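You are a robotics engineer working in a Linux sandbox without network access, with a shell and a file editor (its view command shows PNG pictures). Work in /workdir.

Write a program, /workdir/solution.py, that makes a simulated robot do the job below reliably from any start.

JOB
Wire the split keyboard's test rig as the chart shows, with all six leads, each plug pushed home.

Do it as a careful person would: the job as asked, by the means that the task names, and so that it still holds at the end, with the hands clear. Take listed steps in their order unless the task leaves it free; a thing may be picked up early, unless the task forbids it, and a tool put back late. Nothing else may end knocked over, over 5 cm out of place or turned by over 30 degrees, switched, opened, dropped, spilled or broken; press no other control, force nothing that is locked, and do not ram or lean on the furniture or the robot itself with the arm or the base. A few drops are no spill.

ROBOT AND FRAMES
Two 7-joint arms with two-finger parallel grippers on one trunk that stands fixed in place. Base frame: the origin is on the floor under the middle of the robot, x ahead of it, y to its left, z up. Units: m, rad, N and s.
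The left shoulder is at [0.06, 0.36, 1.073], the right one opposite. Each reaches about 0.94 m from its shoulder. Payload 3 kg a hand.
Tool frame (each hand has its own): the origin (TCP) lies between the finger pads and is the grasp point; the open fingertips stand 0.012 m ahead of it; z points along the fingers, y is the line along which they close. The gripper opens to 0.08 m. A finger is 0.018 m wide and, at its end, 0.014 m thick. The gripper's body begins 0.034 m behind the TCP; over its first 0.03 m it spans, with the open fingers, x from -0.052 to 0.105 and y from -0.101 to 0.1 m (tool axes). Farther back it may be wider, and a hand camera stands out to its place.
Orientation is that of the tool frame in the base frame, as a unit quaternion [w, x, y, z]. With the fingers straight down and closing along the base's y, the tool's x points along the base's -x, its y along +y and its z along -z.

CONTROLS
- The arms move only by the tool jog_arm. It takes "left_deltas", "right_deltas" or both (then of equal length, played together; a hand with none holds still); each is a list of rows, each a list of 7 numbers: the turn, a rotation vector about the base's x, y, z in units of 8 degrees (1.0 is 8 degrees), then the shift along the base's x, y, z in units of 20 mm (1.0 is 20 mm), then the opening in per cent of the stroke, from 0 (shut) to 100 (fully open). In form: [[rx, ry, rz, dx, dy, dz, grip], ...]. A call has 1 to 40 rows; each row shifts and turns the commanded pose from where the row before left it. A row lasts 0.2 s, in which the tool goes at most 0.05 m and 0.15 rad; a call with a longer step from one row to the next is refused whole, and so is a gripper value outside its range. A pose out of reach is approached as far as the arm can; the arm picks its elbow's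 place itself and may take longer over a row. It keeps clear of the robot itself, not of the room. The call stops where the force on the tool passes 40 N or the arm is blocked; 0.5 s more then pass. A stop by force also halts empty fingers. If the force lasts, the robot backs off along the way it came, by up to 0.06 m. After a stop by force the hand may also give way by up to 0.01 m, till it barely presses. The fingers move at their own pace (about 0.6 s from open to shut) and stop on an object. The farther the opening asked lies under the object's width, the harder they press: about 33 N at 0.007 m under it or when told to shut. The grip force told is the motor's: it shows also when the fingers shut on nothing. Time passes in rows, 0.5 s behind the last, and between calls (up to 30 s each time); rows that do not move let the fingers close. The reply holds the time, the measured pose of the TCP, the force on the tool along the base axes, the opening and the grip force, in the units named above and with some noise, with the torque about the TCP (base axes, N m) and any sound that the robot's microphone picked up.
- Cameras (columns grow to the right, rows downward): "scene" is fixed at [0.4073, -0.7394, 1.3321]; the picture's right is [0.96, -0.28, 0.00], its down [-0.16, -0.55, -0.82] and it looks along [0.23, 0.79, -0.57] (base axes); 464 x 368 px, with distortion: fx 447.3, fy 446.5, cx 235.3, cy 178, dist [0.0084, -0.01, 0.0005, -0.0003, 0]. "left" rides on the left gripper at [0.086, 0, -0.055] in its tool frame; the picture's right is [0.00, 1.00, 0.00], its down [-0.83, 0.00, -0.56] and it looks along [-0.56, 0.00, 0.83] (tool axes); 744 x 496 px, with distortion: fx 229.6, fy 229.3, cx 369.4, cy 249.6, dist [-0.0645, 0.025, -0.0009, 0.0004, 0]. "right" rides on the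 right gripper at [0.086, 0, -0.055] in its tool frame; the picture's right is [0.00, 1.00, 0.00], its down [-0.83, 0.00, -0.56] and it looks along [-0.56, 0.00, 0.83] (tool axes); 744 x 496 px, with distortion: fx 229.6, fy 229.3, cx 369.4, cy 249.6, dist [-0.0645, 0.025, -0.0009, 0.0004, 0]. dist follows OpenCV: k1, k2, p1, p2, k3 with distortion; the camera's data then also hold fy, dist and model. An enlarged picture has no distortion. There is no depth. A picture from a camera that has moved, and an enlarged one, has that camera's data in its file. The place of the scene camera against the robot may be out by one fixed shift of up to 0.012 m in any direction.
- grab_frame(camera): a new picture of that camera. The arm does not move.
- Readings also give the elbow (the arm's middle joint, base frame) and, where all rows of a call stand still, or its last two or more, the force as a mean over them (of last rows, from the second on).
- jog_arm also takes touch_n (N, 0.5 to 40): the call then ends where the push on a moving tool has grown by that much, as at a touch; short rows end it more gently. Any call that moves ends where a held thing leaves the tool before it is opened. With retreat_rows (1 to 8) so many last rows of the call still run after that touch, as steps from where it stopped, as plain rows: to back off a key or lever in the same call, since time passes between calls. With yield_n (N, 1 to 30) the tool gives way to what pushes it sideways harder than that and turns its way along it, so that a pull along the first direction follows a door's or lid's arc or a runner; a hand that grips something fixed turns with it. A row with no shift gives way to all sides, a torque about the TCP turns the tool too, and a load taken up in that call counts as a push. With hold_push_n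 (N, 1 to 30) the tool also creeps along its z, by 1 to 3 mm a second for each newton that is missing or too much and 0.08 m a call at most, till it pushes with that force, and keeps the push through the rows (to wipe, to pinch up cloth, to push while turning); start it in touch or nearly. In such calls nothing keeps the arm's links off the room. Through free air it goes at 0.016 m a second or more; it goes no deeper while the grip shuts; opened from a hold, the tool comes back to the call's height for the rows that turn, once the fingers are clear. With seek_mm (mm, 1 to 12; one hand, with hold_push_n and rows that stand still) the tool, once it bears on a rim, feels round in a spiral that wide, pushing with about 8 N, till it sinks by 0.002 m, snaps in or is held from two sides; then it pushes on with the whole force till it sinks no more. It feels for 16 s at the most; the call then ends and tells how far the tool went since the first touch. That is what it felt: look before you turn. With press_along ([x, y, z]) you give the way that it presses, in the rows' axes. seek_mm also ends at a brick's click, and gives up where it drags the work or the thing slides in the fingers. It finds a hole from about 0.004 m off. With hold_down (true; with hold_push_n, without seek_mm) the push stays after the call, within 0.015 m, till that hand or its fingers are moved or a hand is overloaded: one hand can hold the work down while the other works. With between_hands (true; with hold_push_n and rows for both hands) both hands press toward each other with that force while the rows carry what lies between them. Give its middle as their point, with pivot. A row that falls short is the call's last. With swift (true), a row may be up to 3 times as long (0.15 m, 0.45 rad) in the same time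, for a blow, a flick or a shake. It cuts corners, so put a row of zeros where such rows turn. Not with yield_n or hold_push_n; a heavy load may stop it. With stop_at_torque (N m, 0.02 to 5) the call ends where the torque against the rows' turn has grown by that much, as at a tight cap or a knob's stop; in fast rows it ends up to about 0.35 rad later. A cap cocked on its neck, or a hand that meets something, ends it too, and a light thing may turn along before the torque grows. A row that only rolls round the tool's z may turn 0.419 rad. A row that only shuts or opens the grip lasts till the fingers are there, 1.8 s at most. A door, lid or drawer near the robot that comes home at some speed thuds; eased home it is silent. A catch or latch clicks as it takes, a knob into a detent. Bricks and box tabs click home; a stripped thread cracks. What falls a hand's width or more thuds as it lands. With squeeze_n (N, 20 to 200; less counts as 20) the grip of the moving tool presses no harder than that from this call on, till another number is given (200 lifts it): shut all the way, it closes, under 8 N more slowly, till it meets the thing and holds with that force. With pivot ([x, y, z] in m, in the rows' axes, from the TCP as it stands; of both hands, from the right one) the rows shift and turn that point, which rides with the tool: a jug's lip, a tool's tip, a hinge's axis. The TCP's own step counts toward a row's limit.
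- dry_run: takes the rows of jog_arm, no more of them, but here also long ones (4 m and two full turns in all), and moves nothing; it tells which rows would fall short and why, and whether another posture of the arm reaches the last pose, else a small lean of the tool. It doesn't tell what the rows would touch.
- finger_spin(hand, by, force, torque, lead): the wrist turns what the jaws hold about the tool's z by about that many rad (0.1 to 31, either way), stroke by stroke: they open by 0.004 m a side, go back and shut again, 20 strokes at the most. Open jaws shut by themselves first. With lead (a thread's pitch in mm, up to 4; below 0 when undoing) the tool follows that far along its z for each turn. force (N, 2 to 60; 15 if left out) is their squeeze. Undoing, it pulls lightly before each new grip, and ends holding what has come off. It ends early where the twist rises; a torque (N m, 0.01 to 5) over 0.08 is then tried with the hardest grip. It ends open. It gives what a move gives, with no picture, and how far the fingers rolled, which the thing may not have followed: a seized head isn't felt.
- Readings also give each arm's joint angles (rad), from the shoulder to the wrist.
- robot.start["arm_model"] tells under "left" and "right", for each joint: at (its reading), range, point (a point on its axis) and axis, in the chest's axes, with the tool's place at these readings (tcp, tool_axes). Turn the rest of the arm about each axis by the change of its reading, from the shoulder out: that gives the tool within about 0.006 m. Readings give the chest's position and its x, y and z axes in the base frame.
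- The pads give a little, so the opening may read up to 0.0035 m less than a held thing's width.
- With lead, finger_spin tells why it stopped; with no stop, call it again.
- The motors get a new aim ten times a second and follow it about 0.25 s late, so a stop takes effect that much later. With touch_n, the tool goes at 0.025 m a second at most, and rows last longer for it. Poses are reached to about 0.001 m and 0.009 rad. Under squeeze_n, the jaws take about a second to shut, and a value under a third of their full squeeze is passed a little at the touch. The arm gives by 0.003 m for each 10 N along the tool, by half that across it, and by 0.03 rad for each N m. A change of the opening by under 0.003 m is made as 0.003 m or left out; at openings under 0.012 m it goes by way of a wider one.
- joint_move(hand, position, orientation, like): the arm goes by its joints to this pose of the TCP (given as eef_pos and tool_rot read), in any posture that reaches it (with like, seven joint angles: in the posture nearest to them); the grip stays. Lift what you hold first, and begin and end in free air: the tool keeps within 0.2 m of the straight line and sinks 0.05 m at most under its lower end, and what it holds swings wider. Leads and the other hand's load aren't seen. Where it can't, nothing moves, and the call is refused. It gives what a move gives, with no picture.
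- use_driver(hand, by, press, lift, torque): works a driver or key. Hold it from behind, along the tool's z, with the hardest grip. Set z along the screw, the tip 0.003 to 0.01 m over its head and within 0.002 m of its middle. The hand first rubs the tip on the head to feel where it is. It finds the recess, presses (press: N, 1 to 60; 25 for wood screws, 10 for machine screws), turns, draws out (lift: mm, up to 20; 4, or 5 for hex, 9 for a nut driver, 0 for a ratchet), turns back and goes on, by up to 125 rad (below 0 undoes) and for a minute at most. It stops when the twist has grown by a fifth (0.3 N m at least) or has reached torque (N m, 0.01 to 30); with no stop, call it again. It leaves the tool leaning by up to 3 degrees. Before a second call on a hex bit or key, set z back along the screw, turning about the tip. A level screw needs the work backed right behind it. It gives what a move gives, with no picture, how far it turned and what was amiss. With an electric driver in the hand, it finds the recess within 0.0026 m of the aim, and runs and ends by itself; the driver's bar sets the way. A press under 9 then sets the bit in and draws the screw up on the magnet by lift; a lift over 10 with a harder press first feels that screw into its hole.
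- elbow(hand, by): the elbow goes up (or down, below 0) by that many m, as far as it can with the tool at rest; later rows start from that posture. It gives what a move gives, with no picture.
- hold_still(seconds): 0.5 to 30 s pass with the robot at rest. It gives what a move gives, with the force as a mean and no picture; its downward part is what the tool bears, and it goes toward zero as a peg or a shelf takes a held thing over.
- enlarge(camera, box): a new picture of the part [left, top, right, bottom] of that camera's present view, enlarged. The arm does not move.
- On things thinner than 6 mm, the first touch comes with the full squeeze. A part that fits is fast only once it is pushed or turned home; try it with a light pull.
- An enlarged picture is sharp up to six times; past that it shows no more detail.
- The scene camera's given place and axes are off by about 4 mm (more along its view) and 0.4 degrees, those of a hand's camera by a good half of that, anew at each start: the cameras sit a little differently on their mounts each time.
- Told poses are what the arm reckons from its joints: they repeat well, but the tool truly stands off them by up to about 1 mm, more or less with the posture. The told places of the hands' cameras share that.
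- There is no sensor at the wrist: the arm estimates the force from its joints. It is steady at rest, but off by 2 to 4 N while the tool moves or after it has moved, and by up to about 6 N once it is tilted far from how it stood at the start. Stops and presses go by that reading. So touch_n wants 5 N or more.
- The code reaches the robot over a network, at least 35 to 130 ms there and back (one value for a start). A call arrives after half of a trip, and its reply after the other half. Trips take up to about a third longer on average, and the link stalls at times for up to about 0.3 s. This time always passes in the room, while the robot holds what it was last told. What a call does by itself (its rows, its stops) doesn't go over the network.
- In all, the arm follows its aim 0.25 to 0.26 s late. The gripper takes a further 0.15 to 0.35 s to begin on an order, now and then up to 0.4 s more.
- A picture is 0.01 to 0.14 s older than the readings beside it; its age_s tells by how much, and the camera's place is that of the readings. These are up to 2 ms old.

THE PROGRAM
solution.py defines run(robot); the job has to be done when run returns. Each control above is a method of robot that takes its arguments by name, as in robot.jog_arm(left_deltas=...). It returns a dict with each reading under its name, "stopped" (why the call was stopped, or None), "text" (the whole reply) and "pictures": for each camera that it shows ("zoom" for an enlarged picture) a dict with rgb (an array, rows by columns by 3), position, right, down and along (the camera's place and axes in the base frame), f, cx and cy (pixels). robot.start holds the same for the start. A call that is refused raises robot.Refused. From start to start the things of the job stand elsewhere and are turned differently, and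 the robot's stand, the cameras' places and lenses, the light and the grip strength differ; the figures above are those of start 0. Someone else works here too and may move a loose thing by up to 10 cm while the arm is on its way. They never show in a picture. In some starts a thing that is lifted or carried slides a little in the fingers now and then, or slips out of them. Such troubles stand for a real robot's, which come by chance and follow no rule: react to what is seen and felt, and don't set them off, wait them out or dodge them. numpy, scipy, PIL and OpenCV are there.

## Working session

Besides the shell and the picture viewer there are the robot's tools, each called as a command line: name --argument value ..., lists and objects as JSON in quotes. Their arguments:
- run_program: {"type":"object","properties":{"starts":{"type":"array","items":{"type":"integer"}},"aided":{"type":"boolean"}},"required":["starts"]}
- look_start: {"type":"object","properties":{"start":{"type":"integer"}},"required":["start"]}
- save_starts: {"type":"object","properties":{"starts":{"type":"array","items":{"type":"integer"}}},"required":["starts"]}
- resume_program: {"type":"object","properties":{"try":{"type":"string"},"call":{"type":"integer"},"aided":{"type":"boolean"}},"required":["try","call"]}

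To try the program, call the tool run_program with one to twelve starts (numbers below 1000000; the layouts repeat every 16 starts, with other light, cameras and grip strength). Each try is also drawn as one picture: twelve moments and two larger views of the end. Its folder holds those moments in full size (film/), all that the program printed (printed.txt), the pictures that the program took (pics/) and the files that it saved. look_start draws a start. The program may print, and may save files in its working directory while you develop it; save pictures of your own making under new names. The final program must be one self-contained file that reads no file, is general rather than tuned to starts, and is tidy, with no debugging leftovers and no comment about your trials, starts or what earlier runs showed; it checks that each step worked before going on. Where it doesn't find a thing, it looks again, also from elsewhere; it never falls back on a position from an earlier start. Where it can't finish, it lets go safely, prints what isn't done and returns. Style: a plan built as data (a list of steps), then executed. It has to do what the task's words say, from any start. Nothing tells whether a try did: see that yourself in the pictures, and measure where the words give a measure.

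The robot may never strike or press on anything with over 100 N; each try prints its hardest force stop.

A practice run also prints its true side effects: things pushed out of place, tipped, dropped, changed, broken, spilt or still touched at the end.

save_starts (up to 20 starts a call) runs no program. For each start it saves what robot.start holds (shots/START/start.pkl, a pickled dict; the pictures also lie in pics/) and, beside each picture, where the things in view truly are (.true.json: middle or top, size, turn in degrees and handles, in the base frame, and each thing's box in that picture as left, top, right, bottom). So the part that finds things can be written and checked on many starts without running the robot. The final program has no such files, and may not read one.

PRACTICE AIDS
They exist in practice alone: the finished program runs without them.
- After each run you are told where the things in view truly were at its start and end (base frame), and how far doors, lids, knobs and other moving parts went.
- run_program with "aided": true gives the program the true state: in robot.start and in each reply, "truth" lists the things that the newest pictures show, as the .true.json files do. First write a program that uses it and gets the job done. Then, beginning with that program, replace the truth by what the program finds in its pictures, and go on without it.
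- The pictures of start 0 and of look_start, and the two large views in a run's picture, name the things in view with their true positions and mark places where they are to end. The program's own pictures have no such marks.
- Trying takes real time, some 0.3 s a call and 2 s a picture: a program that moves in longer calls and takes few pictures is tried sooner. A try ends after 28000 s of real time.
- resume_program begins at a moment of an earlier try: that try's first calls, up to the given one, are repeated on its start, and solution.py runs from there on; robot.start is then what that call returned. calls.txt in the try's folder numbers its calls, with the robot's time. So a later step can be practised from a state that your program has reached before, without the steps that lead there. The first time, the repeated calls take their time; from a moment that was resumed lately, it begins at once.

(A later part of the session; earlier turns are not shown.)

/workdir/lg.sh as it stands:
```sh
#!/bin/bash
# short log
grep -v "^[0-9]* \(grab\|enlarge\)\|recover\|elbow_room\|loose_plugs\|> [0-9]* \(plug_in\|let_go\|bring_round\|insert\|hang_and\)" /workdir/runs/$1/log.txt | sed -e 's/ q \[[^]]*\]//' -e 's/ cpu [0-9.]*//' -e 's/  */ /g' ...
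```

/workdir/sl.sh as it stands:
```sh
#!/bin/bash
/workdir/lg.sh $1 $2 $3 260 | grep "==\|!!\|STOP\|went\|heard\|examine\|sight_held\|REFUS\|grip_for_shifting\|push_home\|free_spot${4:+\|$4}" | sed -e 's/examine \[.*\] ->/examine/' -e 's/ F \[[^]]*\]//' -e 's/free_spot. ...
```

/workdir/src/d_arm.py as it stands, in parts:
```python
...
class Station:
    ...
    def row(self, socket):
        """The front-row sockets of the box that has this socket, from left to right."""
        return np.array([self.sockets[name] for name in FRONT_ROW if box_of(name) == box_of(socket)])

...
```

View /workdir/view/a.png

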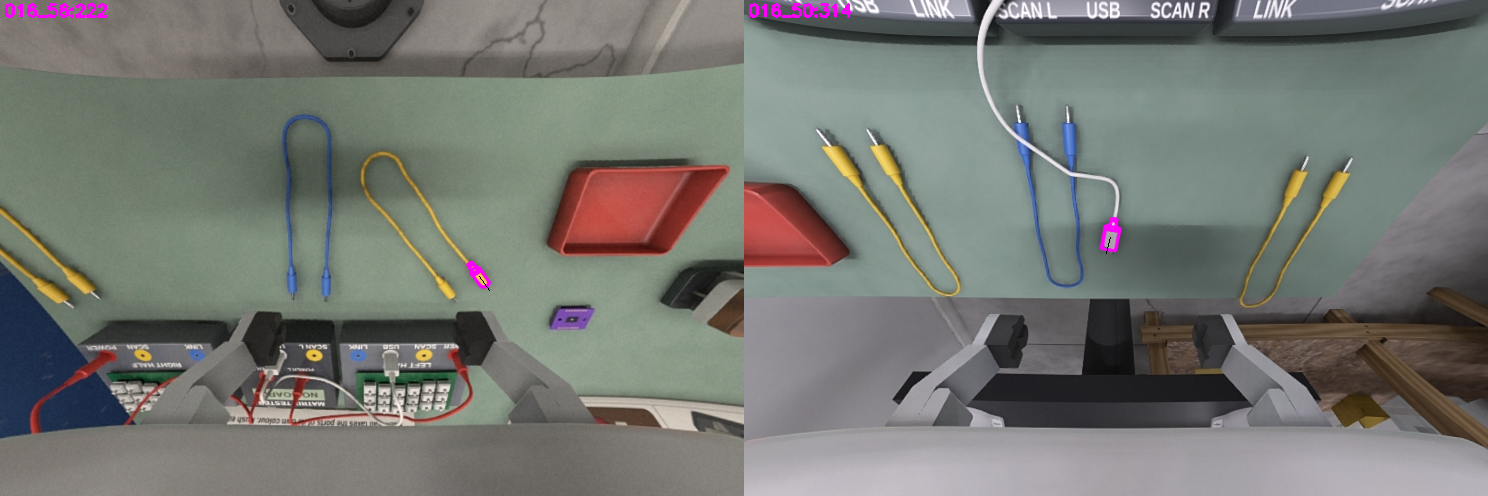

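```bash
cd /workdir && python - <<'E'
import re,glob
out=[]
for f in sorted(glob.glob('runs/01[1-6]_*/log.txt')):
    L=open(f).read().split('\n'); row=[]
    for i,l in enumerate(L):
        m=re.search(r'close_on \[.*<white \[(.*?)\] az(\S+) p(\S+) r(\S+) q.*\[0\.0132',l)
        if m:
            g=[float(re.search(r'gap (\S+)',x)[1]) for x in L[i-5:i] if ' gap ' in x]
            row.append('%s:%.1f'%(m[4],min(g)*1000))
    if row: out.append(f[5:16].replace('_start','.')+' '+' '.join(row[:9]))
print(' | '.join(out))
E
./lg.sh 016_start57 238 345 260 | grep "^ > [0-9]* \(examine\|lay_down\|free_spot\)\|thud\|STOP" | sed -e 's/examine.*->/ex/' -e 's/free_spot.*->/spot/' -e 's/lay_down.*> \(-*[0-9]*\)\] ->.*/roll \1/' | cut -c1-110; ./lg.sh 016_start50 855 863 200 | cut -c1-150
```

```text
011.33 -2:15.2 3:15.2 3:15.2 19:16.6 18:16.6 17:16.9 16:15.5 | 011.34 4:15.1 4:15.1 | 011.35 -2:15.0 3:15.0 | 011.44 3:15.2 3:15.2 | 012.43 -3:15.1 3:15.1 | 012.44 3:15.2 3:15.2 | 012.47 -1:15.2 1:15.2 | 013.33 -3:15.2 -2:15.2 | 013.43 -2:15.1 2:15.1 | 013.44 4:15.2 2:15.2 | 013.50 1:15.2 3:15.2 | 014.43 -2:15.1 3:15.1 | 014.44 4:15.2 -3:15.2 | 014.50 2:15.2 3:15.2 | 014.52 1:15.1 3:15.1 | 016.50 2:15.2 20:16.8 34:17.0 33:16.8 33:16.8 34:17.0 32:17.0 33:16.8 33:17.0 | 016.53 5:15.0 -8:15.2 | 016.54 -2:15.2 2:15.0 | 016.55 2:15.1 3:15.1 | 016.56 -1:15.0 3:15.0 | 016.57 -4:15.1 23:16.9 -26:17.3 -34:17.3 | 016.58 -2:15.1 2:15.1 | 016.63 2:15.1 -3:15.1
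 > 242 spot [0.6004 0.0904 0.7422]
246 t444 jog_a l 9 [0.6098, 0.0898, 0.7639] z [-0.31 -0. -0.95] gap 0.0151 F [0.5, 1.9, -2.4] STOP: touch T7
 > 248 lay_down [left white] -> None
 > 258 ex [<white [0.6104 0.086 0.7512] az-180 p19.2 r-38 q0.71> .]
 > 262 spot [0.5899 0.0959 0.7422]
266 t477 jog_a l 9 [0.6011, 0.096, 0.7613] z [-0. 0. -1.] gap 0.0169 F [3.7, -1.2, 2.6] STOP: touch T7
 > 268 roll 0
 > 277 ex [<white [0.5899 0.0994 0.7513] az-158 p22.8 r-32 q0.73> .]
 > 281 spot [0.6289 0.0942 0.7422]
 > 287 roll 45
 > 296 ex [<white [0.6197 0.1292 0.7579] az-137 p49.8 r-29 q0.71> .]
 > 300 spot [0.6004 0.0947 0.7422]
 > 306 roll -45
 > 316 ex [<white [0.6071 0.0932 0.7543] az-135 p36.5 r-13 q0.72> .]
 > 320 spot [0.5884 0.0945 0.7422]
 > 326 roll 45
 > 335 ex [<white [0.5876 0.1211 0.7532] az-121 p37.5 r-6 q0.70> .]
 > 339 spot [0.5839 0.0716 0.7422]
342 t608 jog_a l 8 [0.5745, 0.0722, 0.8196] z [-0. -0.71 -0.7 ] gap 0.0151 F [-3.1, 3.3, -0.3] heard: thud
 > 345 roll -45
855 t1333 jog_a r 2 [0.7331, 0.0135, 0.834] z [ 0.14 0. -0.99] gap 0.0798 F [-0.5, -1.4, 0.5] 
 > 857 examine [right <blue [0.7195 0.0084 0.7443] az0 p0.0 r0 q0.90>] -> [<blue [0.7152 0.0092 0.7466] az2 p-2.4 r0 q0.79> .]
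858 t1336 jog_a r 2 [0.7078, 0.0089, 0.8138] z [ 0.35 0.01 -0.94] gap 0.0285 F [-0.5, -2.4, 2.0] 
859 t1338 jog_a r 3 [0.7068, 0.0096, 0.7725] z [ 0.34 0.01 -0.94] gap 0.0285 F [-1.7, -1.9, 1.8] 
860 t1340 jog_a r 10 [0.7077, 0.0089, 0.7549] z [ 0.35 0.02 -0.94] gap 0.0285 F [-1.2, -1.8, 1.0] T7
861 t1341 jog_a r 1 [0.7076, 0.0088, 0.7549] z [ 0.35 0.02 -0.94] gap 0.0097 F [-1.3, -1.9, 0.6] 
 > 861 close_on [right held([-4.1948 0. 10.4664] ang 71.6 q0.00) <blue [0.7152 0.0092 0.7466] az2 p-2.4 r0 q0.79> [0.7073 0.009 0.7544] M 0.0290 [0.00
 > 861 grip_for_plugging [right held([-4.1948 0. 10.4664] ang 71.6 q0.00) blue left LINK <blue [0.7152 0.0092 0.7466] az2 p-2.4 r0 q0.79> 0.0275] -> T
862 t1346 jog_a r 19 [0.594, -0.039, 1.1578] z [ 0.35 0.02 -0.94] gap 0.0097 F [-2.0, -2.3, 1.2] heard: thud
```

```bash
cd /workdir && wc -l src/*.py && cat build.sh && cat src/a_geometry.py src/b_vision.py
```

```text
   58 src/a_geometry.py
  182 src/b_vision.py
  186 src/c_plugs.py
  328 src/d_arm.py
   58 src/e_survey.py
  301 src/f_pick.py
  176 src/g_insert.py
   52 src/h_plan.py
 1341 total
#!/bin/bash
# build.sh [dev] [extra file]
cd /workdir
python - "$@" <<'P'
import sys,glob
s='\n\n\n'.join(open(f).read().strip('\n') for f in sorted(glob.glob('src/[a-h]_*.py')))+'\n'
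if len(sys.argv)>1:
    s+=open('devwrap.py').read()
    for f in sys.argv[2:]: s+='\n'+open(f).read()
compile(s,'solution.py','exec'); open('solution.py','w').write(s); print(len(s.split('\n')),'lines')
P
"""Wires the split keyboard's test rig: six leads, twelve plugs, each pushed home."""
from collections import namedtuple
from dataclasses import dataclass
from functools import lru_cache

import cv2
import numpy as np
from scipy.optimize import least_squares
from scipy.spatial import ConvexHull
from scipy.spatial.transform import Rotation

X, Y, Z = np.eye(3)
HANDS = ("left", "right")
SIDE = {"left": 1, "right": -1}


# ---------------------------------------------------------------- geometry

def unit(v):
    return v / np.linalg.norm(v, axis=-1, keepdims=True)


def turn(axis, degrees):
    return Rotation.from_rotvec(np.radians(degrees) * axis).as_matrix()


def turn_between(a, b):
    """The rotation vector that takes attitude a to attitude b."""
    return Rotation.from_matrix(b @ np.swapaxes(a, -1, -2)).as_rotvec()


def attitude(azimuth, tilt, roll=0.0):
    """Fingers down, rolled about themselves, then tilted towards the azimuth (degrees)."""
    return turn(Z, azimuth) @ turn(Y, -tilt) @ turn(Z, roll) @ np.diag([-1.0, 1.0, -1.0])


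def heading(v):
    return np.degrees(np.arctan2(v[1], v[0]))


def at_height(p, z):
    return np.array([p[0], p[1], z])


# ---------------------------------------------------------------- the rig

SOCKETS = {   # by ring colour, from left to right
    "red": ("left POWER", "tester POWER L", "tester POWER R", "right POWER"),
    "yellow": ("left SCAN", "tester SCAN L", "tester SCAN R", "right SCAN"),
    "white": ("left USB", "tester USB"),
    "blue": ("left LINK", "right LINK"),
}
FRONT_ROW = ("left POWER", "left SCAN", "left USB", "left LINK", "tester SCAN L", "tester USB",
             "tester SCAN R", "right LINK", "right SCAN", "right POWER")


def box_of(socket):
    return socket.split()[0]
# ---------------------------------------------------------------- pictures

MAT_TINT = np.array([0.885, 1.0, 0.935], np.float32)   # the bench mat under white light
RING_RADIUS = 0.0096
RING_LOOK = {   # the mix of channels that sets a ring off from its box, and its hole's half sizes
    "red": ((1, -1, 0), (0.0036, 0.0036)),
    "yellow": ((0.5, 0.5, -1), (0.0022, 0.0022)),
    "blue": ((-1, 0, 1), (0.0022, 0.0022)),
    "white": ((0.33, 0.33, 0.33), (0.0026, 0.0064)),
}
CIRCLE = np.array([[np.cos(a), np.sin(a), 0] for a in np.arange(24) * np.pi / 12])


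def ramp(value, low, high):
    return np.clip((value - low) / (high - low), 0, 1)


class View:
    """A hand camera's picture, with the camera's place and with colours relative to the mat."""

    def __init__(self, picture, hand, tool_axes, mount=np.zeros(6), mat=None):
        self.hand, self.tool_axes, self.rgb = hand, tool_axes, picture["rgb"]
        self.told_place = np.array(picture["position"], float)
        self.told_axes = np.array([picture[k] for k in ("right", "down", "along")], float).T
        self.focal = np.array([picture["f"], picture.get("fy", picture["f"])], float)
        self.centre = np.array([picture["cx"], picture["cy"]], float)
        dist = picture.get("dist")
        self.dist = np.zeros(5) if dist is None else np.array(dist, float)
        self.mat, self.maps = mat, {}
        self.hidden = []    # sets of points whose hulls block the view
        self.remount(mount)

    def remount(self, mount):
        """Corrects the camera's place by a shift and a turn, both in tool axes."""
        self.place = self.told_place + self.tool_axes @ mount[:3]
        self.axes = Rotation.from_rotvec(self.tool_axes @ mount[3:]).as_matrix() @ self.told_axes

    def project(self, points):
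        p = (np.asarray(points) - self.place) @ self.axes
        depth = np.maximum(p[..., 2], 1e-3)
        x, y = p[..., 0] / depth, p[..., 1] / depth
        k1, k2, p1, p2, k3 = self.dist
        r = np.minimum(x * x + y * y, 9.0)
        gain = 1 + r * (k1 + r * (k2 + r * k3))
        bent = np.stack([x * gain + 2 * p1 * x * y + p2 * (r + 2 * x * x),
                         y * gain + p1 * (r + 2 * y * y) + 2 * p2 * x * y], -1)
        return self.centre + self.focal * bent

    def shows(self, points, border=0):
        uv = self.project(points)
        return ((uv >= border) & (uv <= np.array(self.rgb.shape[1::-1]) - 1 - border)).all(-1)

    def sample(self, image, points):
        """The image's values where the points are seen."""
        uv = np.clip(self.project(points), -9, 9999).astype(np.float32).reshape(-1, 2)
        rows = np.resize(uv, (len(uv) // 1000 + 1, 1000, 2))
        values = cv2.remap(image, rows, None, cv2.INTER_LINEAR).reshape(-1, *image.shape[2:])
        return values[:len(uv)].reshape(points.shape[:-1] + image.shape[2:])

    def balanced(self):
        """The picture without its colour cast, and with the shadows on the mat evened out."""
        if "balanced" not in self.maps:
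            rgb = cv2.GaussianBlur((self.rgb / self.mat).astype(np.float32), (0, 0), 0.4 + self.focal[0] / 1200)
            level = rgb[::4, ::4, 1]
            bare = ((np.ptp(rgb[::4, ::4], axis=-1) < 0.07 * level) & (abs(level - 0.85) < 0.4)).astype(np.float32)
            total, share = (cv2.GaussianBlur(part, (0, 0), self.focal[0] / 90) + 0.05 for part in (level * bare, bare))
            self.maps["balanced"] = rgb * MAT_TINT / cv2.resize(total / share, rgb.shape[1::-1])[..., None]
        return self.maps["balanced"]

    def tint(self, name):
        """For each pixel, how far it leans towards that lead's colour, and its brightness on a log scale."""
        if ("tint", name) not in self.maps:
            r, g, b = np.moveaxis(self.balanced(), -1, 0)
            level = np.maximum(np.maximum(r, g), b) + 0.25
            if name == "red":
                lean = r - g - 0.6 * np.maximum(g - b, 0)
            elif name == "yellow":
                lean = 1.3 * (np.minimum(r, g) - b)
            elif name == "blue":
                lean = b - (r + g) / 2 - 0.05 * level
            else:
                cast = np.maximum(np.ptp([r, g, b], axis=0) - 0.1 * level, 0) + 3 * np.maximum(g - (r + b) / 2, 0)
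                lean = level * (0.12 + 0.4 * np.log(level)) - cast
            self.maps["tint", name] = np.dstack([lean / level, np.log(level - 0.15)]).astype(np.float32)
        return self.maps["tint", name]

    def colour(self, name):
        """For each pixel, from 0 to 1, how much it has that lead's colour."""
        if name not in self.maps:
            self.maps[name] = ramp(self.tint(name)[..., 0], 0.06, 0.28)
            for points in self.hidden:
                cv2.fillConvexPoly(self.maps[name], cv2.convexHull(self.project(points).astype(np.int32)), 0)
        return self.maps[name]


def level_grid(low, high, z, step):
    xs, ys = np.arange(low[0], high[0], step), np.arange(low[1], high[1], step)
    return np.stack(np.meshgrid(xs, ys, [z], indexing="ij"), -1)[:, :, 0]


def mat_colour(view, low, high, z):
    """The colour that most of that part of the bench has."""
    grid = level_grid(low, high, z, 0.004)
    return np.median(view.sample(view.rgb, grid)[view.shows(grid)], axis=0)


def find_rings(view, colour, low, high, z, step=0.001):
    """The socket rings of one colour in a level rectangle, best first, as (likeness, centre)."""
    grid = level_grid(low, high, z, step)
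    rgb = view.sample(view.balanced(), grid)
    weights, hole = RING_LOOK[colour]
    tint = rgb @ np.array(weights, np.float32)
    reach = int(0.0125 / step)
    x, y = np.mgrid[-reach:reach + 1, -reach:reach + 1] * step
    radius = np.hypot(x, y)
    slot = np.maximum(abs(x) - hole[0], abs(y) - hole[1]) if hole[0] != hole[1] else radius - hole[0]
    drop = 0.6 if colour == "white" else 1    # the box is grey, and lighter than the hole
    model = (1 - drop * ramp(radius - RING_RADIUS, -0.001, 0.001)) * ramp(slot, -0.001, 0.001)
    likeness = np.nan_to_num(cv2.matchTemplate(tint, model.astype(np.float32), cv2.TM_CCOEFF_NORMED))
    peaks = (likeness > 0.72) & (likeness == cv2.dilate(likeness, np.ones((reach, reach), np.uint8)))
    found = []
    for i, j in zip(*np.nonzero(peaks[1:-1, 1:-1])):
        patch = likeness[i:i + 3, j:j + 3].astype(float)
        shift = [(a - c) / (2 * (a - 2 * b + c) - 1e-9) for a, b, c in (patch[:, 1], patch[1])]
        centre = grid[i + 1 + reach, j + 1 + reach] + step * np.array(shift + [0])
        rim, around = centre + 0.0078 * CIRCLE, centre + 0.0122 * CIRCLE
        unbroken = np.sort(view.sample(view.colour(colour), rim))[1] > 0.4
        contrast = np.median(view.sample(view.balanced(), rim).max(-1)) \
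            - 1.2 * np.median(view.sample(view.balanced(), around)[:, 1])
        if unbroken and contrast > 0:
            found.append((patch[1, 1], centre))
    return sorted(found, key=lambda ring: -ring[0])


def adjust(sightings, sockets, top):
    """Fits the sockets' places, their height and both cameras' mounts to (view, socket, pixel) sightings."""
    names = list(sockets)
    views = list({id(view): view for view, _, _ in sightings}.values())
    seen = [([names.index(name) for v, name, _ in sightings if v is view],
             np.array([uv for v, _, uv in sightings if v is view])) for view in views]

    def unpack(x):
        places = np.c_[x[13:].reshape(-1, 2), np.full(len(names), x[12])]
        return dict(zip(HANDS, x[:12].reshape(2, 6))), places

    def misfit(x):
        mounts, places = unpack(x)
        parts = [x[:12] / np.tile([0.003] * 3 + [0.005] * 3, 2), [(x[12] - top) / 0.01]]
        for view, (index, pixels) in zip(views, seen):
            view.remount(mounts[view.hand])
            parts.append((view.project(places[index]) - pixels).ravel() / 0.5)
        return np.concatenate(parts)

    guess = np.r_[np.zeros(12), top, np.array([sockets[name][:2] for name in names]).ravel()]
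    best = least_squares(misfit, guess, loss="soft_l1", x_scale=0.001, max_nfev=25)
    error = np.median(np.abs(misfit(best.x)[13:])) * 0.5
    mounts, places = unpack(best.x)
    return mounts, dict(zip(names, places)), error


def identify(views, low, high, top):
    """Names the rings that the views agree on. Returns the sockets and their sightings, or None."""
    sockets, sightings = {}, []
    for colour, names in SOCKETS.items():
        groups = []
        for view in views:
            for likeness, centre in find_rings(view, colour, low, high, top):
                group = next((g for g in groups if np.linalg.norm(g[0][2] - centre) < 0.014), None)
                if group is None:
                    groups.append(group := [])
                group.append((likeness, view, centre))
        groups = sorted((g for g in groups if len(g) > 1), key=lambda g: -sum(r[0] for r in g))[:len(names)]
        if len(groups) < len(names):
            return None
        for name, group in zip(names, sorted(groups, key=lambda g: -g[0][2][1])):
            sockets[name] = np.median([centre for _, _, centre in group], axis=0)
            sightings += [(view, name, view.project(centre)) for _, view, centre in group]
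    row = np.array([sockets[name] for name in FRONT_ROW])
    in_order = np.all(np.diff(row[:, 1]) < -0.025) and np.ptp(row[:, 0]) < 0.06
    return (sockets, sightings) if in_order else None
```

```bash
cd /workdir && cat src/c_plugs.py src/d_arm.py
```

```text
# ---------------------------------------------------------------- plugs

Shape = namedtuple("Shape", "pin body wide thin")   # lengths of pin and body, the body's half sizes
SHAPES = {
    "red": Shape(0.009, 0.026, 0.006, 0.006),
    "yellow": Shape(0.014, 0.025, 0.0055, 0.0055),
    "blue": Shape(0.014, 0.025, 0.0055, 0.0055),
    "white": Shape(0.009, 0.026, 0.008, 0.0045),
}
RELIEF = 0.011   # the sleeve between body and cord


@dataclass
class Plug:
    colour: str
    place: np.ndarray    # the middle of the body
    axes: np.ndarray     # columns: towards the pin, across the wide side, across the thin side
    quality: float = 0.0

    @property
    def shape(self):
        return SHAPES[self.colour]

    @property
    def along(self):
        return self.axes[:, 0]

    @property
    def is_round(self):
        return self.shape.wide == self.shape.thin

    @property
    def tip(self):
        return self.place + self.along * (self.shape.body / 2 + self.shape.pin)

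    @property
    def rear(self):
        return self.place - self.along * self.shape.body / 2

    def centred(self):
        """In the tool frame: this plug, set square and midway between the fingers."""
        along = unit(self.along * [1, 0, 1])
        return Plug(self.colour, self.place * [1, 0, 1], np.c_[along, Y, np.cross(along, Y)])

    def moved(self, shift, axes):
        return Plug(self.colour, shift + axes @ self.place, axes @ self.axes, self.quality)


def plug_axes(azimuth, pitch, roll=0.0):
    """Axes of a plug that points at the azimuth and by the pitch downwards (degrees; arrays allowed)."""
    angles = np.stack(np.broadcast_arrays(azimuth, pitch, roll), -1)
    return Rotation.from_euler("ZYX", angles, degrees=True).as_matrix()


def plug_likeness(view, colour, places, alongs):
    """For many guessed plugs: how well the colour fills body and relief and stays out of their surround."""
    shape = SHAPES[colour]
    half, edge = shape.body / 2, shape.wide + 0.003
    inside = [(a, b) for a in np.linspace(-half + 0.002, half - 0.002, 5) for b in (-0.0034, 0, 0.0034)]
    inside += [(-half - a, 0) for a in (0.003, 0.006, 0.009, 0.012, 0.016)]
    outside = [(a, b) for a in np.linspace(-half, half, 4) for b in (-edge, edge)]
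    outside += [(-half - a, b) for a in (0.007, 0.012) for b in (-0.006, 0.006)]
    outside += [(half + 0.006, b) for b in (-0.004, 0, 0.004)] if colour != "white" else \
        [(half + 0.014, b) for b in (-0.003, 0, 0.003)]
    spots = np.array(inside + outside)
    weights = np.r_[np.full(len(inside), 1 / len(inside)), np.full(len(outside), -1 / len(outside))]
    across = unit(np.cross(alongs, places - view.place) + 1e-9)
    points = places[:, None] + spots[:, :1] * alongs[:, None] + spots[:, 1:] * across[:, None]
    return view.sample(view.colour(colour), points) @ weights


def spot_plugs(view, colour, low, high, z):
    """Plugs that seem to lie level at that height in a rectangle, best first."""
    grid = level_grid(low, high, z, 0.001)
    thickness = cv2.distanceTransform((view.sample(view.colour(colour), grid) > 0.5).astype(np.uint8),
                                      cv2.DIST_L2, 3)
    thick = (thickness > 3.2) & (cv2.dilate(thickness, np.ones((21, 21), np.uint8)) < 17)
    places = grid[::2, ::2][thick[::2, ::2]]
    if not len(places):
        return []
    axes = plug_axes(np.arange(0, 360, 10), 0)
    scores = plug_likeness(view, colour, np.repeat(places, len(axes), 0),
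                           np.tile(axes[:, :, 0], (len(places), 1))).reshape(len(places), -1)
    plugs = []
    for k in np.argsort(-scores.max(1)):
        if scores[k].max() < 0.55:
            break
        plug = Plug(colour, places[k], axes[scores[k].argmax()], scores[k].max())
        if all(np.linalg.norm(((plug.place - p.place) @ p.axes / [0.028, 0.010, 1])) > 1 for p in plugs):
            plugs.append(plug)
    return plugs


@lru_cache
def plug_edges(colour, flanks):
    """Short pieces of the edges of body and relief: their middles, their spans and the normals of their two faces."""
    _, body, wide, thin = SHAPES[colour]
    disc = CIRCLE[::2, [2, 0, 1]] * 1.025
    if wide == thin:
        rings = [(body / 2, disc * wide), (0.0011 - body / 2, disc * wide), (-body / 2, disc * (wide - 0.0011))]
    else:
        section = np.array([[0, a * wide, b * thin] for a in (-1, 1) for b in (-1, 1)])
        rings = [(end * (body / 2 - 0.0002), section - np.sign(section) * [0, 0.0001, 0.0002]) for end in (-1, 1)]
    pieces = []
    for part in (rings, [(-body / 2, disc * 0.0039), (-body / 2 - RELIEF, disc * 0.0025)]):
        corners = np.concatenate([ring + x * X for x, ring in part])
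        hull = ConvexHull(corners)
        for face, k in np.ndindex(hull.neighbors.shape):
            normal, other = hull.equations[[face, hull.neighbors[face, k]], :3]
            start, end = corners[np.delete(hull.simplices[face], k)]
            if face < hull.neighbors[face, k] and normal @ other < 0.999 and (flanks or abs(end - start)[0] < 0.02):
                count = int(np.linalg.norm(end - start) / 0.0045) + 1
                span = (end - start) / count * np.sign(np.cross(normal, other) @ (end - start))
                pieces += [(start + (n + 0.5) / count * (end - start), span, normal, other) for n in range(count)]
    return np.array(pieces, np.float32).transpose(1, 0, 2)


def edge_support(view, colour, flanks, places, axes, reach):
    """For many guessed poses: the lengths of the edges in sight, and how much of them the picture bears out."""
    middles, spans, normals, others = plug_edges(colour, flanks)
    sights = middles - np.einsum("ni,nij->nj", view.place - places, axes).astype(np.float32)[:, None]
    facing, other_facing = (sights * normals).sum(-1) < 0, (sights * others).sum(-1) < 0
    crease = facing & other_facing & ((normals * others).sum(-1) < 0.8) & (reach < 0.0008)
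    under_cord = middles[:, 0] < 0.001 - SHAPES[colour].body / 2 - RELIEF
    guess, piece = np.nonzero((facing != other_facing) & ~under_cord | crease)
    facing, crease = facing[guess, piece], crease[guess, piece]
    across = np.cross(spans[piece], unit(sights[guess, piece])) * np.where(facing, -1, 1)[:, None]
    points = places[guess] + np.einsum("nij,nj->ni", axes[guess], middles[piece])
    gripped_box = colour == "white" and not flanks    # its shaded side takes on the colour of the mat
    faint = (np.linalg.norm(middles[piece, 1:], axis=1) < 0.0042) | (crease & (not gripped_box))
    lengths = np.linalg.norm(across, axis=1) * np.where(faint, 0.4, 1)
    outward = reach * np.einsum("nij,nj->ni", axes[guess], unit(across + 1e-9))
    inside, outside = (view.sample(view.tint(colour), points + side * outward) for side in (-1, 1))
    step = inside - outside
    shading = ramp(abs(step[:, 1]), 0.03 + 100 * reach, 0.15 + 200 * reach) * (reach < 0.0008)
    support = np.maximum(shading * np.where(faint | gripped_box, 1, 0.4), ramp(step[:, 0], 0.02, 0.2))
    support *= ramp(inside[:, 1], -0.85, -0.45) if gripped_box else ramp(inside[:, 0], -0.06, 0.04)
    return np.bincount(guess, lengths, len(places)), np.bincount(guess, lengths * support, len(places))


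def fit_plug(views, colour, flanks, pose, low, high, reach, cost):
    """The plug whose edges best fit the views. pose turns rows of numbers between low and high into places and axes."""
    dice = np.random.default_rng(0)
    trials = dice.uniform(low, high, (12000, len(low))) * dice.choice([1, 1, 0.3], (12000, 1))
    for reach in np.geomspace(reach, 0.00025, 12):
        places, axes = pose(trials)
        lengths, borne = np.mean([edge_support(view, colour, flanks, places, axes, reach) for view in views], axis=0)
        best = trials[np.argsort(abs(trials) @ cost - (borne - 0.3 * lengths))[:60]]
        a, b, c = best[dice.integers(0, len(best), (3, 800))]
        noise = dice.normal(0, 20 * reach, a.shape) * np.subtract(high, low) * dice.choice([0.3, 0.3, 1, 1, 8], a.shape)
        trials = np.r_[best, np.clip(a + dice.uniform(0, 0.8, (800, 1)) ** 2 * (b - c) + noise, low, high)]
    places, axes = pose(np.median(best[:9], axis=0)[None])
    quality = min(borne[0] / lengths[0] for lengths, borne in
                  (edge_support(view, colour, flanks, places, axes, 0.0004) for view in views))
    return Plug(colour, places[0], axes[0], quality)


def measure_lying(views, guess):
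    """The plug's full pose from two or more views; the guess has to be about right as seen from the first."""
    sight = unit(guess.place - views[0].place)
    ways = np.array([guess.along, np.cross(Z, guess.along), sight / sight[2]])

    def pose(trials):
        return guess.place + trials[:, :3] @ ways, plug_axes(heading(guess.along) + trials[:, 3], *trials[:, 4:].T)

    roll = 0 if guess.is_round else 100
    return fit_plug(views, guess.colour, True, pose, [-0.01, -0.003, -0.003, -25, -25, -roll],
                    [0.01, 0.003, 0.04, 25, 75, roll], 0.003, np.zeros(6))


def measure_held(view, held, place, axes):
    """The plug's pose in the tool frame, from a picture of the fingers and the pose it last had."""
    held, half = held.centred(), held.shape.body / 2
    sight = unit(held.rear - (view.place - place) @ axes)
    ways = np.array([sight, Y, unit(np.cross(sight, Y))])

    def pose(trials):
        turned = Rotation.from_euler("YZ", trials[:, 3:5], degrees=True).as_matrix() @ held.axes \
            @ plug_axes(0, 0, trials[:, 5])
        return place + (held.rear + trials[:, :3] @ ways + half * turned[:, :, 0]) @ axes.T, axes @ turned

    span = np.array([0.02, 0.0013, 0.009, 35, 2, 1e-6 if held.is_round else 7])
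    low, high = -span, span.copy()
    high[3] = np.degrees(np.arccos(held.along[2])) - 61    # seen end-on, a plug fits any picture of its rear
    plug = fit_plug([view], held.colour, False, pose, low, high, 0.0007, np.array([5, 0, 2, 7, 1, 1]) / 1000 / span)
    return plug.moved(-axes.T @ place, axes.T)
# ---------------------------------------------------------------- arms

STROKE = 0.08
UPRIGHT = [np.array([0.3, 0.6, 0.0, 1.9, 0.0, 0.9, roll]) for roll in (1.2, -0.8, -2.8)]
WRIST_OVER = [np.array([0.5 - 0.5 * swivel, 0.9, swivel, 1.7, -2.4, 0.6, -0.3]) for swivel in (0.0, -0.5, -1.0)]


class Setback(Exception):
    """Something did not work out; the step may be tried afresh."""


class Refusal(Setback):
    """The robot refused a call, and nothing moved."""


def block(xs, ys, zs, spacing=0.012):
    ticks = [np.linspace(a, b, max(2, int(abs(b - a) / spacing) + 1)) for a, b in (xs, ys, zs)]
    points = np.stack(np.meshgrid(*ticks, indexing="ij"), -1).reshape(-1, 3)
    return points[np.any([np.isin(points[:, k], ends) for k, ends in enumerate((xs, ys, zs))], axis=0)]


HAND_BODY = np.concatenate([
    block((-0.016, 0.016), (-0.100, 0.100), (-0.035, -0.045)),            # palm
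    block((-0.024, 0.024), (-0.102, 0.102), (-0.055, -0.100), 0.02),
    block((-0.052, -0.029), (-0.018, 0.018), (-0.044, -0.082)),           # box opposite the camera
    [[x, 0, -0.044] for x in np.arange(-0.049, -0.03, 0.003)],
    [[x, y, z] for x, z in ((0.093, -0.050), (0.107, -0.069), (0.075, -0.059), (0.088, -0.082), (0.055, -0.075))
     for y in (-0.014, 0, 0.014)],                                        # camera
    *[CIRCLE[::2] * 0.044 + [0, 0, z] for z in (-0.111, -0.15)]])         # wrist


def finger_corners(gap):
    """Points on the two fingers in the tool frame, one array for each."""
    finger = np.array([[x, gap / 2 + share * thick, z] for z, thick in ((0.012, 0.014), (-0.007, 0.015), (-0.021, 0.020),
                                                                       (-0.035, 0.026))
                       for x in (-0.009, 0, 0.009) for share in (0, 0.5, 1)])
    return finger, finger * [1, -1, 1]


def box_distance(points, boxes):
    """For each set of points, how far it stays out of all boxes (low and high corners)."""
    points = points[..., None, :].astype(np.float32)
    return np.maximum(boxes[:, 0] - points, points - boxes[:, 1]).max(-1).min((-1, -2))


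class Kinematics:
    def __init__(self, start, hand):
        model = start["arm_model"][hand]
        chest, origin = np.array(start["chest axes"], float), np.array(start["chest position"], float)
        self.zero, self.range = np.array(model["at"], float), np.array(model["range"], float)
        self.points = np.array(model["point"]) @ chest + origin
        self.axes = unit(np.array(model["axis"]) @ chest)
        self.tcp = np.array(model["tcp"]) @ chest + origin
        self.tool = Rotation.from_matrix((np.array(model["tool_axes"]) @ chest).T).as_matrix()
        self.cross = np.cross(np.eye(3), self.axes[:, None])

    def forward(self, joints):
        """For rows of joint angles: the tool's places and axes, and the joints' points and axes."""
        spin, shift = np.tile(np.eye(3), (len(joints), 1, 1)), np.zeros((len(joints), 3))
        points, axes = [], []
        for k, angle in enumerate((joints - self.zero).T[:, :, None, None]):
            points.append(spin @ self.points[k] + shift)
            axes.append(spin @ self.axes[k])
            spin = spin @ (np.eye(3) + np.sin(angle) * self.cross[k] + (1 - np.cos(angle)) * self.cross[k] @ self.cross[k])
            shift = points[k] - spin @ self.points[k]
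        return spin @ self.tcp + shift, spin @ self.tool, np.stack(points, 1), np.stack(axes, 1)

    def inverse(self, places, tools, seeds):
        """Joint angles near the seeds for rows of poses, and a strain for each: infinite where out of reach."""
        joints, low, high = np.array(seeds, float), self.range[:, 0] + 0.06, self.range[:, 1] - 0.06
        low[3] = 0.6
        for n in range(45):
            place, tool, points, axes = self.forward(joints)
            error = np.c_[places - place, 0.3 * turn_between(tool, tools)]
            if n == 44 or (n > 15 and abs(error).max() < 2e-4):
                break
            ease = np.clip(np.minimum(joints - low, high - joints) / 0.3, 0.05, 1)
            jacobian = np.concatenate([np.cross(axes, place[:, None] - points), 0.3 * axes], 2).transpose(0, 2, 1)
            wish = (n < 15) * (0.1 * (seeds - joints) + 0.15 * (1 - ease) * np.sign(low + high - 2 * joints))
            weighted = (jacobian * ease[:, None]).transpose(0, 2, 1)
            rest = error[..., None] - jacobian @ wish[..., None]
            step = wish + (weighted @ np.linalg.solve(jacobian @ weighted + 3e-4 * np.eye(6), rest))[..., 0]
            joints = np.clip(joints + step / np.maximum(1, abs(step).max(1, keepdims=True) / 0.5), low, high)
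        tight = 1 - np.clip(np.minimum(joints - low, high - joints) / 0.4, 0, 1)
        strain = (tight ** 2).sum(1) + 0.15 * joints[:, 2] ** 2 + 0.5 * np.maximum(joints[:, 2], 0) ** 2
        return joints, np.where(abs(error).max(1) < 5e-4, strain, np.inf)

    def bulges(self, joints):
        """The middles of balls that wrap the wrist and the forearm."""
        place, tool, points, axes = self.forward(joints)
        wrist, elbow = points[:, 5], points[:, 3]
        return np.stack([place - 0.2 * tool[:, :, 2], wrist + 0.04 * axes[:, 5], wrist - 0.04 * axes[:, 5],
                         0.7 * wrist + 0.3 * elbow, 0.35 * wrist + 0.65 * elbow, elbow], 1)


class Hand:
    """One arm with its gripper and camera."""

    def __init__(self, station, name):
        self.station, self.name = station, name
        self.kinematics = Kinematics(station.readings, name)
        self.opening = self.gap
        self.mount, self.mat = np.zeros(6), None
        self.held = None    # the plug between the fingers, in the tool frame

    def reading(self, key):
        return np.array(self.station.readings[f"{self.name}_{key}"], float)

    @property
    def place(self):
        return self.reading("eef_pos")

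    @property
    def axes(self):
        return Rotation.from_quat(np.roll(self.reading("tool_rot"), -1)).as_matrix()

    @property
    def joints(self):
        return self.reading("joint angles")

    @property
    def force(self):
        return self.reading("wrist_force")

    @property
    def shoulder(self):
        return self.kinematics.points[1]

    @property
    def gap(self):
        return float(self.reading("finger_gap"))

    def clearance(self, places, tools, joints=None, gap=None):
        """For rows of poses, the room (m) that is left beyond a safe margin."""
        boxes, bench = self.station.obstacles(), self.station.bench
        fingers = np.concatenate(finger_corners(self.gap if gap is None else gap))
        body, fingers = (places[:, None] + part @ tools.transpose(0, 2, 1) for part in (HAND_BODY, fingers))
        room = [box_distance(body, boxes) - 0.0015, body[..., 2].min(1) - bench - 0.014,
                box_distance(fingers, boxes) - 0.001, fingers[..., 2].min(1) - bench + 0.004]
        if joints is not None:
            balls = self.kinematics.bulges(joints)
            room += [box_distance(balls, boxes) - 0.06, balls[..., 2].min(1) - bench - 0.07]
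        return np.min(room, axis=0)

    def postures(self, places, tools, seeds, gap=None):
        """For rows of poses, the easiest joint angles and their strain: infinite where there are none that clear."""
        count = len(seeds)
        places, tools = np.repeat(places, count, 0), np.repeat(tools, count, 0)
        joints, strain = self.kinematics.inverse(places, tools, np.tile(seeds, (len(places) // count, 1)))
        found = np.isfinite(strain)
        if found.any():
            strain[found] += np.where(self.clearance(places[found], tools[found], joints[found], gap) > 0, 0, np.inf)
        best = strain.reshape(-1, count).argmin(1) + np.arange(0, len(strain), count)
        return joints[best], strain[best]

    def reaches(self, place, axes, seeds, gap=None):
        return np.isfinite(self.postures(place[None], axes[None], seeds, gap)[1][0])

    def jog(self, *poses, pace=0.04, opening=None, **options):
        """Straight moves through (place, axes) poses, at one pace (m a row) or one each. Returns what stopped them."""
        self.opening = self.opening if opening is None else opening
        grip, rows = float(np.clip(100 * self.opening / STROKE, 0, 100)), []
        place, axes = self.place, self.axes
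        poses = poses or [(place, axes)]
        for (next_place, next_axes), step in zip(poses, np.resize(pace, len(poses))):
            shift, spin = next_place - place, turn_between(axes, next_axes)
            count = int(max(np.linalg.norm(shift) / step, np.linalg.norm(spin) / 0.14)) + 1
            rows += [np.r_[spin / count / np.radians(8), shift / count / 0.02, grip].tolist()] * count
            place, axes = next_place, next_axes
        for first in range(0, len(rows), 40):
            stopped = self.station.call("jog_arm", **{f"{self.name}_deltas": rows[first:first + 40]}, **options)
            if stopped:
                return stopped
        return None

    def glide(self, *poses, **options):
        """A jog through free air that has to arrive."""
        stopped = self.jog(*poses, **options)
        if not stopped and np.linalg.norm(self.place - poses[-1][0]) > 0.004:    # after a push the aim lies off the tool
            stopped = self.jog(poses[-1], pace=0.01)
        self.confirm(stopped, poses[-1][0])

    def move_joints(self, place, axes, joints):
        """One joint move; says whether the robot accepted it."""
        try:
            stopped = self.station.call("joint_move", hand=self.name, position=place.tolist(), like=joints.tolist(),
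                                        orientation=np.roll(Rotation.from_matrix(axes).as_quat(), 1).tolist())
        except Refusal:
            return False
        self.confirm(stopped, place)
        return True

    def swing(self, place, axes, seeds):
        """A move by the joints: in two halves if it is refused whole, and higher up if the way is not clear."""
        start, start_axes = self.place, self.axes
        for rise in (0, 0.07, 0.15):
            height = max(start[2], place[2]) + rise
            begin, end = (at_height(start, height), at_height(place, height)) if rise else (start, place)
            (first,), (first_strain,) = self.postures(begin[None], start_axes[None], [self.joints])
            (last,), (last_strain,) = self.postures(end[None], axes[None], seeds)
            if np.isinf(last_strain) or (rise and np.isinf(first_strain)):
                continue
            path = np.linspace(first if rise else self.joints, last, 17)[1:]
            places, tools = self.kinematics.forward(path)[:2]
            if self.clearance(places, tools, path).min() < 0.004:
                continue
            if rise:
                self.glide((begin, start_axes))
            if self.move_joints(end, axes, last) or \
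                    self.move_joints(places[7], tools[7], path[7]) and self.move_joints(end, axes, last):
                if rise:
                    self.glide((place, axes))
                return
            start, start_axes = self.place, self.axes
        raise Setback(f"the {self.name} arm has no clear way")

    def go(self, place, axes, seeds, opening=None):
        """To a pose in free air: straight if the arm can keep its posture, else by the joints."""
        shares = np.linspace(0, 1, 9)[1:, None]
        places = self.place + shares * (place - self.place)
        tools = Rotation.from_rotvec(shares * turn_between(self.axes, axes)).as_matrix() @ self.axes
        joints, strain = self.postures(places, tools, [self.joints], opening)
        same_wrist = (joints[-1, 4] > -1.2) == (seeds[0][4] > -1.2)
        if strain.max() < 1.0 and same_wrist and abs(np.diff(np.r_[[self.joints], joints], axis=0)).max() < 0.4:
            self.glide((place, axes), opening=opening)
            return
        self.swing(place, axes, seeds)
        if opening is not None and abs(opening - self.opening) > 0.001:
            self.jog(opening=opening)

    def confirm(self, stopped, place):
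        if self.held and self.gap < 0.005:
            self.held = None
            raise Setback("the plug slipped out of the fingers")
        if stopped or np.linalg.norm(self.place - place) > 0.01:
            raise Setback(f"the {self.name} arm fell short: {stopped}")

    def picture(self, around=None, size=0.045):
        """The camera's whole view, or an enlargement of what lies within the size of the point."""
        self.station.settle()
        if around is None:
            picture = self.station.robot.grab_frame(camera=self.name)["pictures"][self.name]
        else:
            lens = self.lens()
            uv = lens.project(around + size * np.r_[np.eye(3), -np.eye(3)])
            limit = np.array(lens.rgb.shape[1::-1])
            low = np.clip(uv.min(0), 0, limit - 40)
            high = np.clip(uv.max(0), low + 40, limit)
            box = [int(v) for v in np.r_[low, high]]
            picture = self.station.robot.enlarge(camera=self.name, box=box)["pictures"]["zoom"]
        view = View(picture, self.name, self.axes, self.mount, self.mat)
        parts = [finger * [1.1, 1.04, 1] for finger in finger_corners(self.gap)]
        if self.held:
            parts.append(self.held.place + block((-0.013, 0.013), (-0.005, 0.005), (-0.004, 0.004)) @ self.held.axes.T)
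        view.hidden = [self.place + part @ self.axes.T for part in parts]
        return view

    def lens(self):
        """The camera as it stands now, without a new picture."""
        start = self.station.robot.start
        picture = dict(start["pictures"][self.name])
        spin = self.axes @ Rotation.from_quat(np.roll(start[f"{self.name}_tool_rot"], -1)).as_matrix().T
        picture["position"] = self.place + spin @ (np.array(picture["position"]) - start[f"{self.name}_eef_pos"])
        picture.update({key: spin @ picture[key] for key in ("right", "down", "along")})
        return View(picture, self.name, self.axes, self.mount)


class Station:
    """The robot, and what it knows of the bench and the rig."""

    def __init__(self, robot):
        self.robot, self.readings = robot, robot.start
        self.hands = {name: Hand(self, name) for name in HANDS}
        self.sockets = {}       # name: the middle of its mouth
        self.filled = set()     # the sockets that hold their plug
        self.mirages = []       # where something seemed to be a plug but could not be measured as one
        self.heard = set()      # the sounds that nobody has dealt with yet
        self.at_rest = True
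        self.top = 0.78         # the height of the rig's boxes, until it is measured

    @property
    def bench(self):
        return self.top - 0.04

    @property
    def middle(self):
        return self.sockets["tester USB"]

    def call(self, tool, **arguments):
        try:
            self.readings = getattr(self.robot, tool)(**arguments)
        except self.robot.Refused as refusal:
            raise Refusal(f"{tool} was refused: {refusal}") from refusal
        self.at_rest = tool == "hold_still"
        for line in self.readings["text"].splitlines():
            if "heard" in line:
                self.heard |= {sound for sound in ("snap", "pop") if sound in line}
        return self.readings["stopped"]

    def settle(self):
        if not self.at_rest:
            self.call("hold_still", seconds=0.5)

    def row(self, socket):
        """The front-row sockets of the box that has this socket, from left to right."""
        return np.array([self.sockets[name] for name in FRONT_ROW if box_of(name) == box_of(socket)])

    def obstacles(self):
        """Boxes (low and high corners) around the rig, the plugs in it and the furniture beside it."""
        if not self.sockets:
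            return np.array([[[0.3, -1, 0], [2, 1, self.top + 0.03]]], np.float32)
        x, y, top = self.middle
        boxes = [((x + 0.13, y - 0.3, 0), (2, 2, top + 0.24)),                  # the charts
                 ((x - 0.12, -2, 0), (2, y - 0.40, top + 0.20)),                # the cabinet
                 ((x, -2, 0), (2, y - 0.45, top + 0.35)),                       # what stands on it
                 ((x - 0.24, y + 0.315, 0), (x - 0.115, 2, top - 0.012)),       # the tray
                 ((x - 0.24, y + 0.345, 0), (2, 2, top - 0.012))]               # its neighbours
        for name in ("left", "tester", "right"):
            row = self.row(name)
            low, high = row.min(0), row.max(0)
            boxes.append(((low[0] - 0.019, low[1] - 0.026, 0), (2, high[1] + 0.026, top)))
            if name != "tester":
                boxes.append(((low[0] + 0.03, low[1] - 0.01, 0), (2, high[1] + 0.01, top + 0.016)))
        boxes += [(self.sockets[name] - [0.007, 0.008, 0], self.sockets[name] + [0.007, 0.008, 0.04])
                  for name in self.filled]
        return np.array(boxes, np.float32)
```

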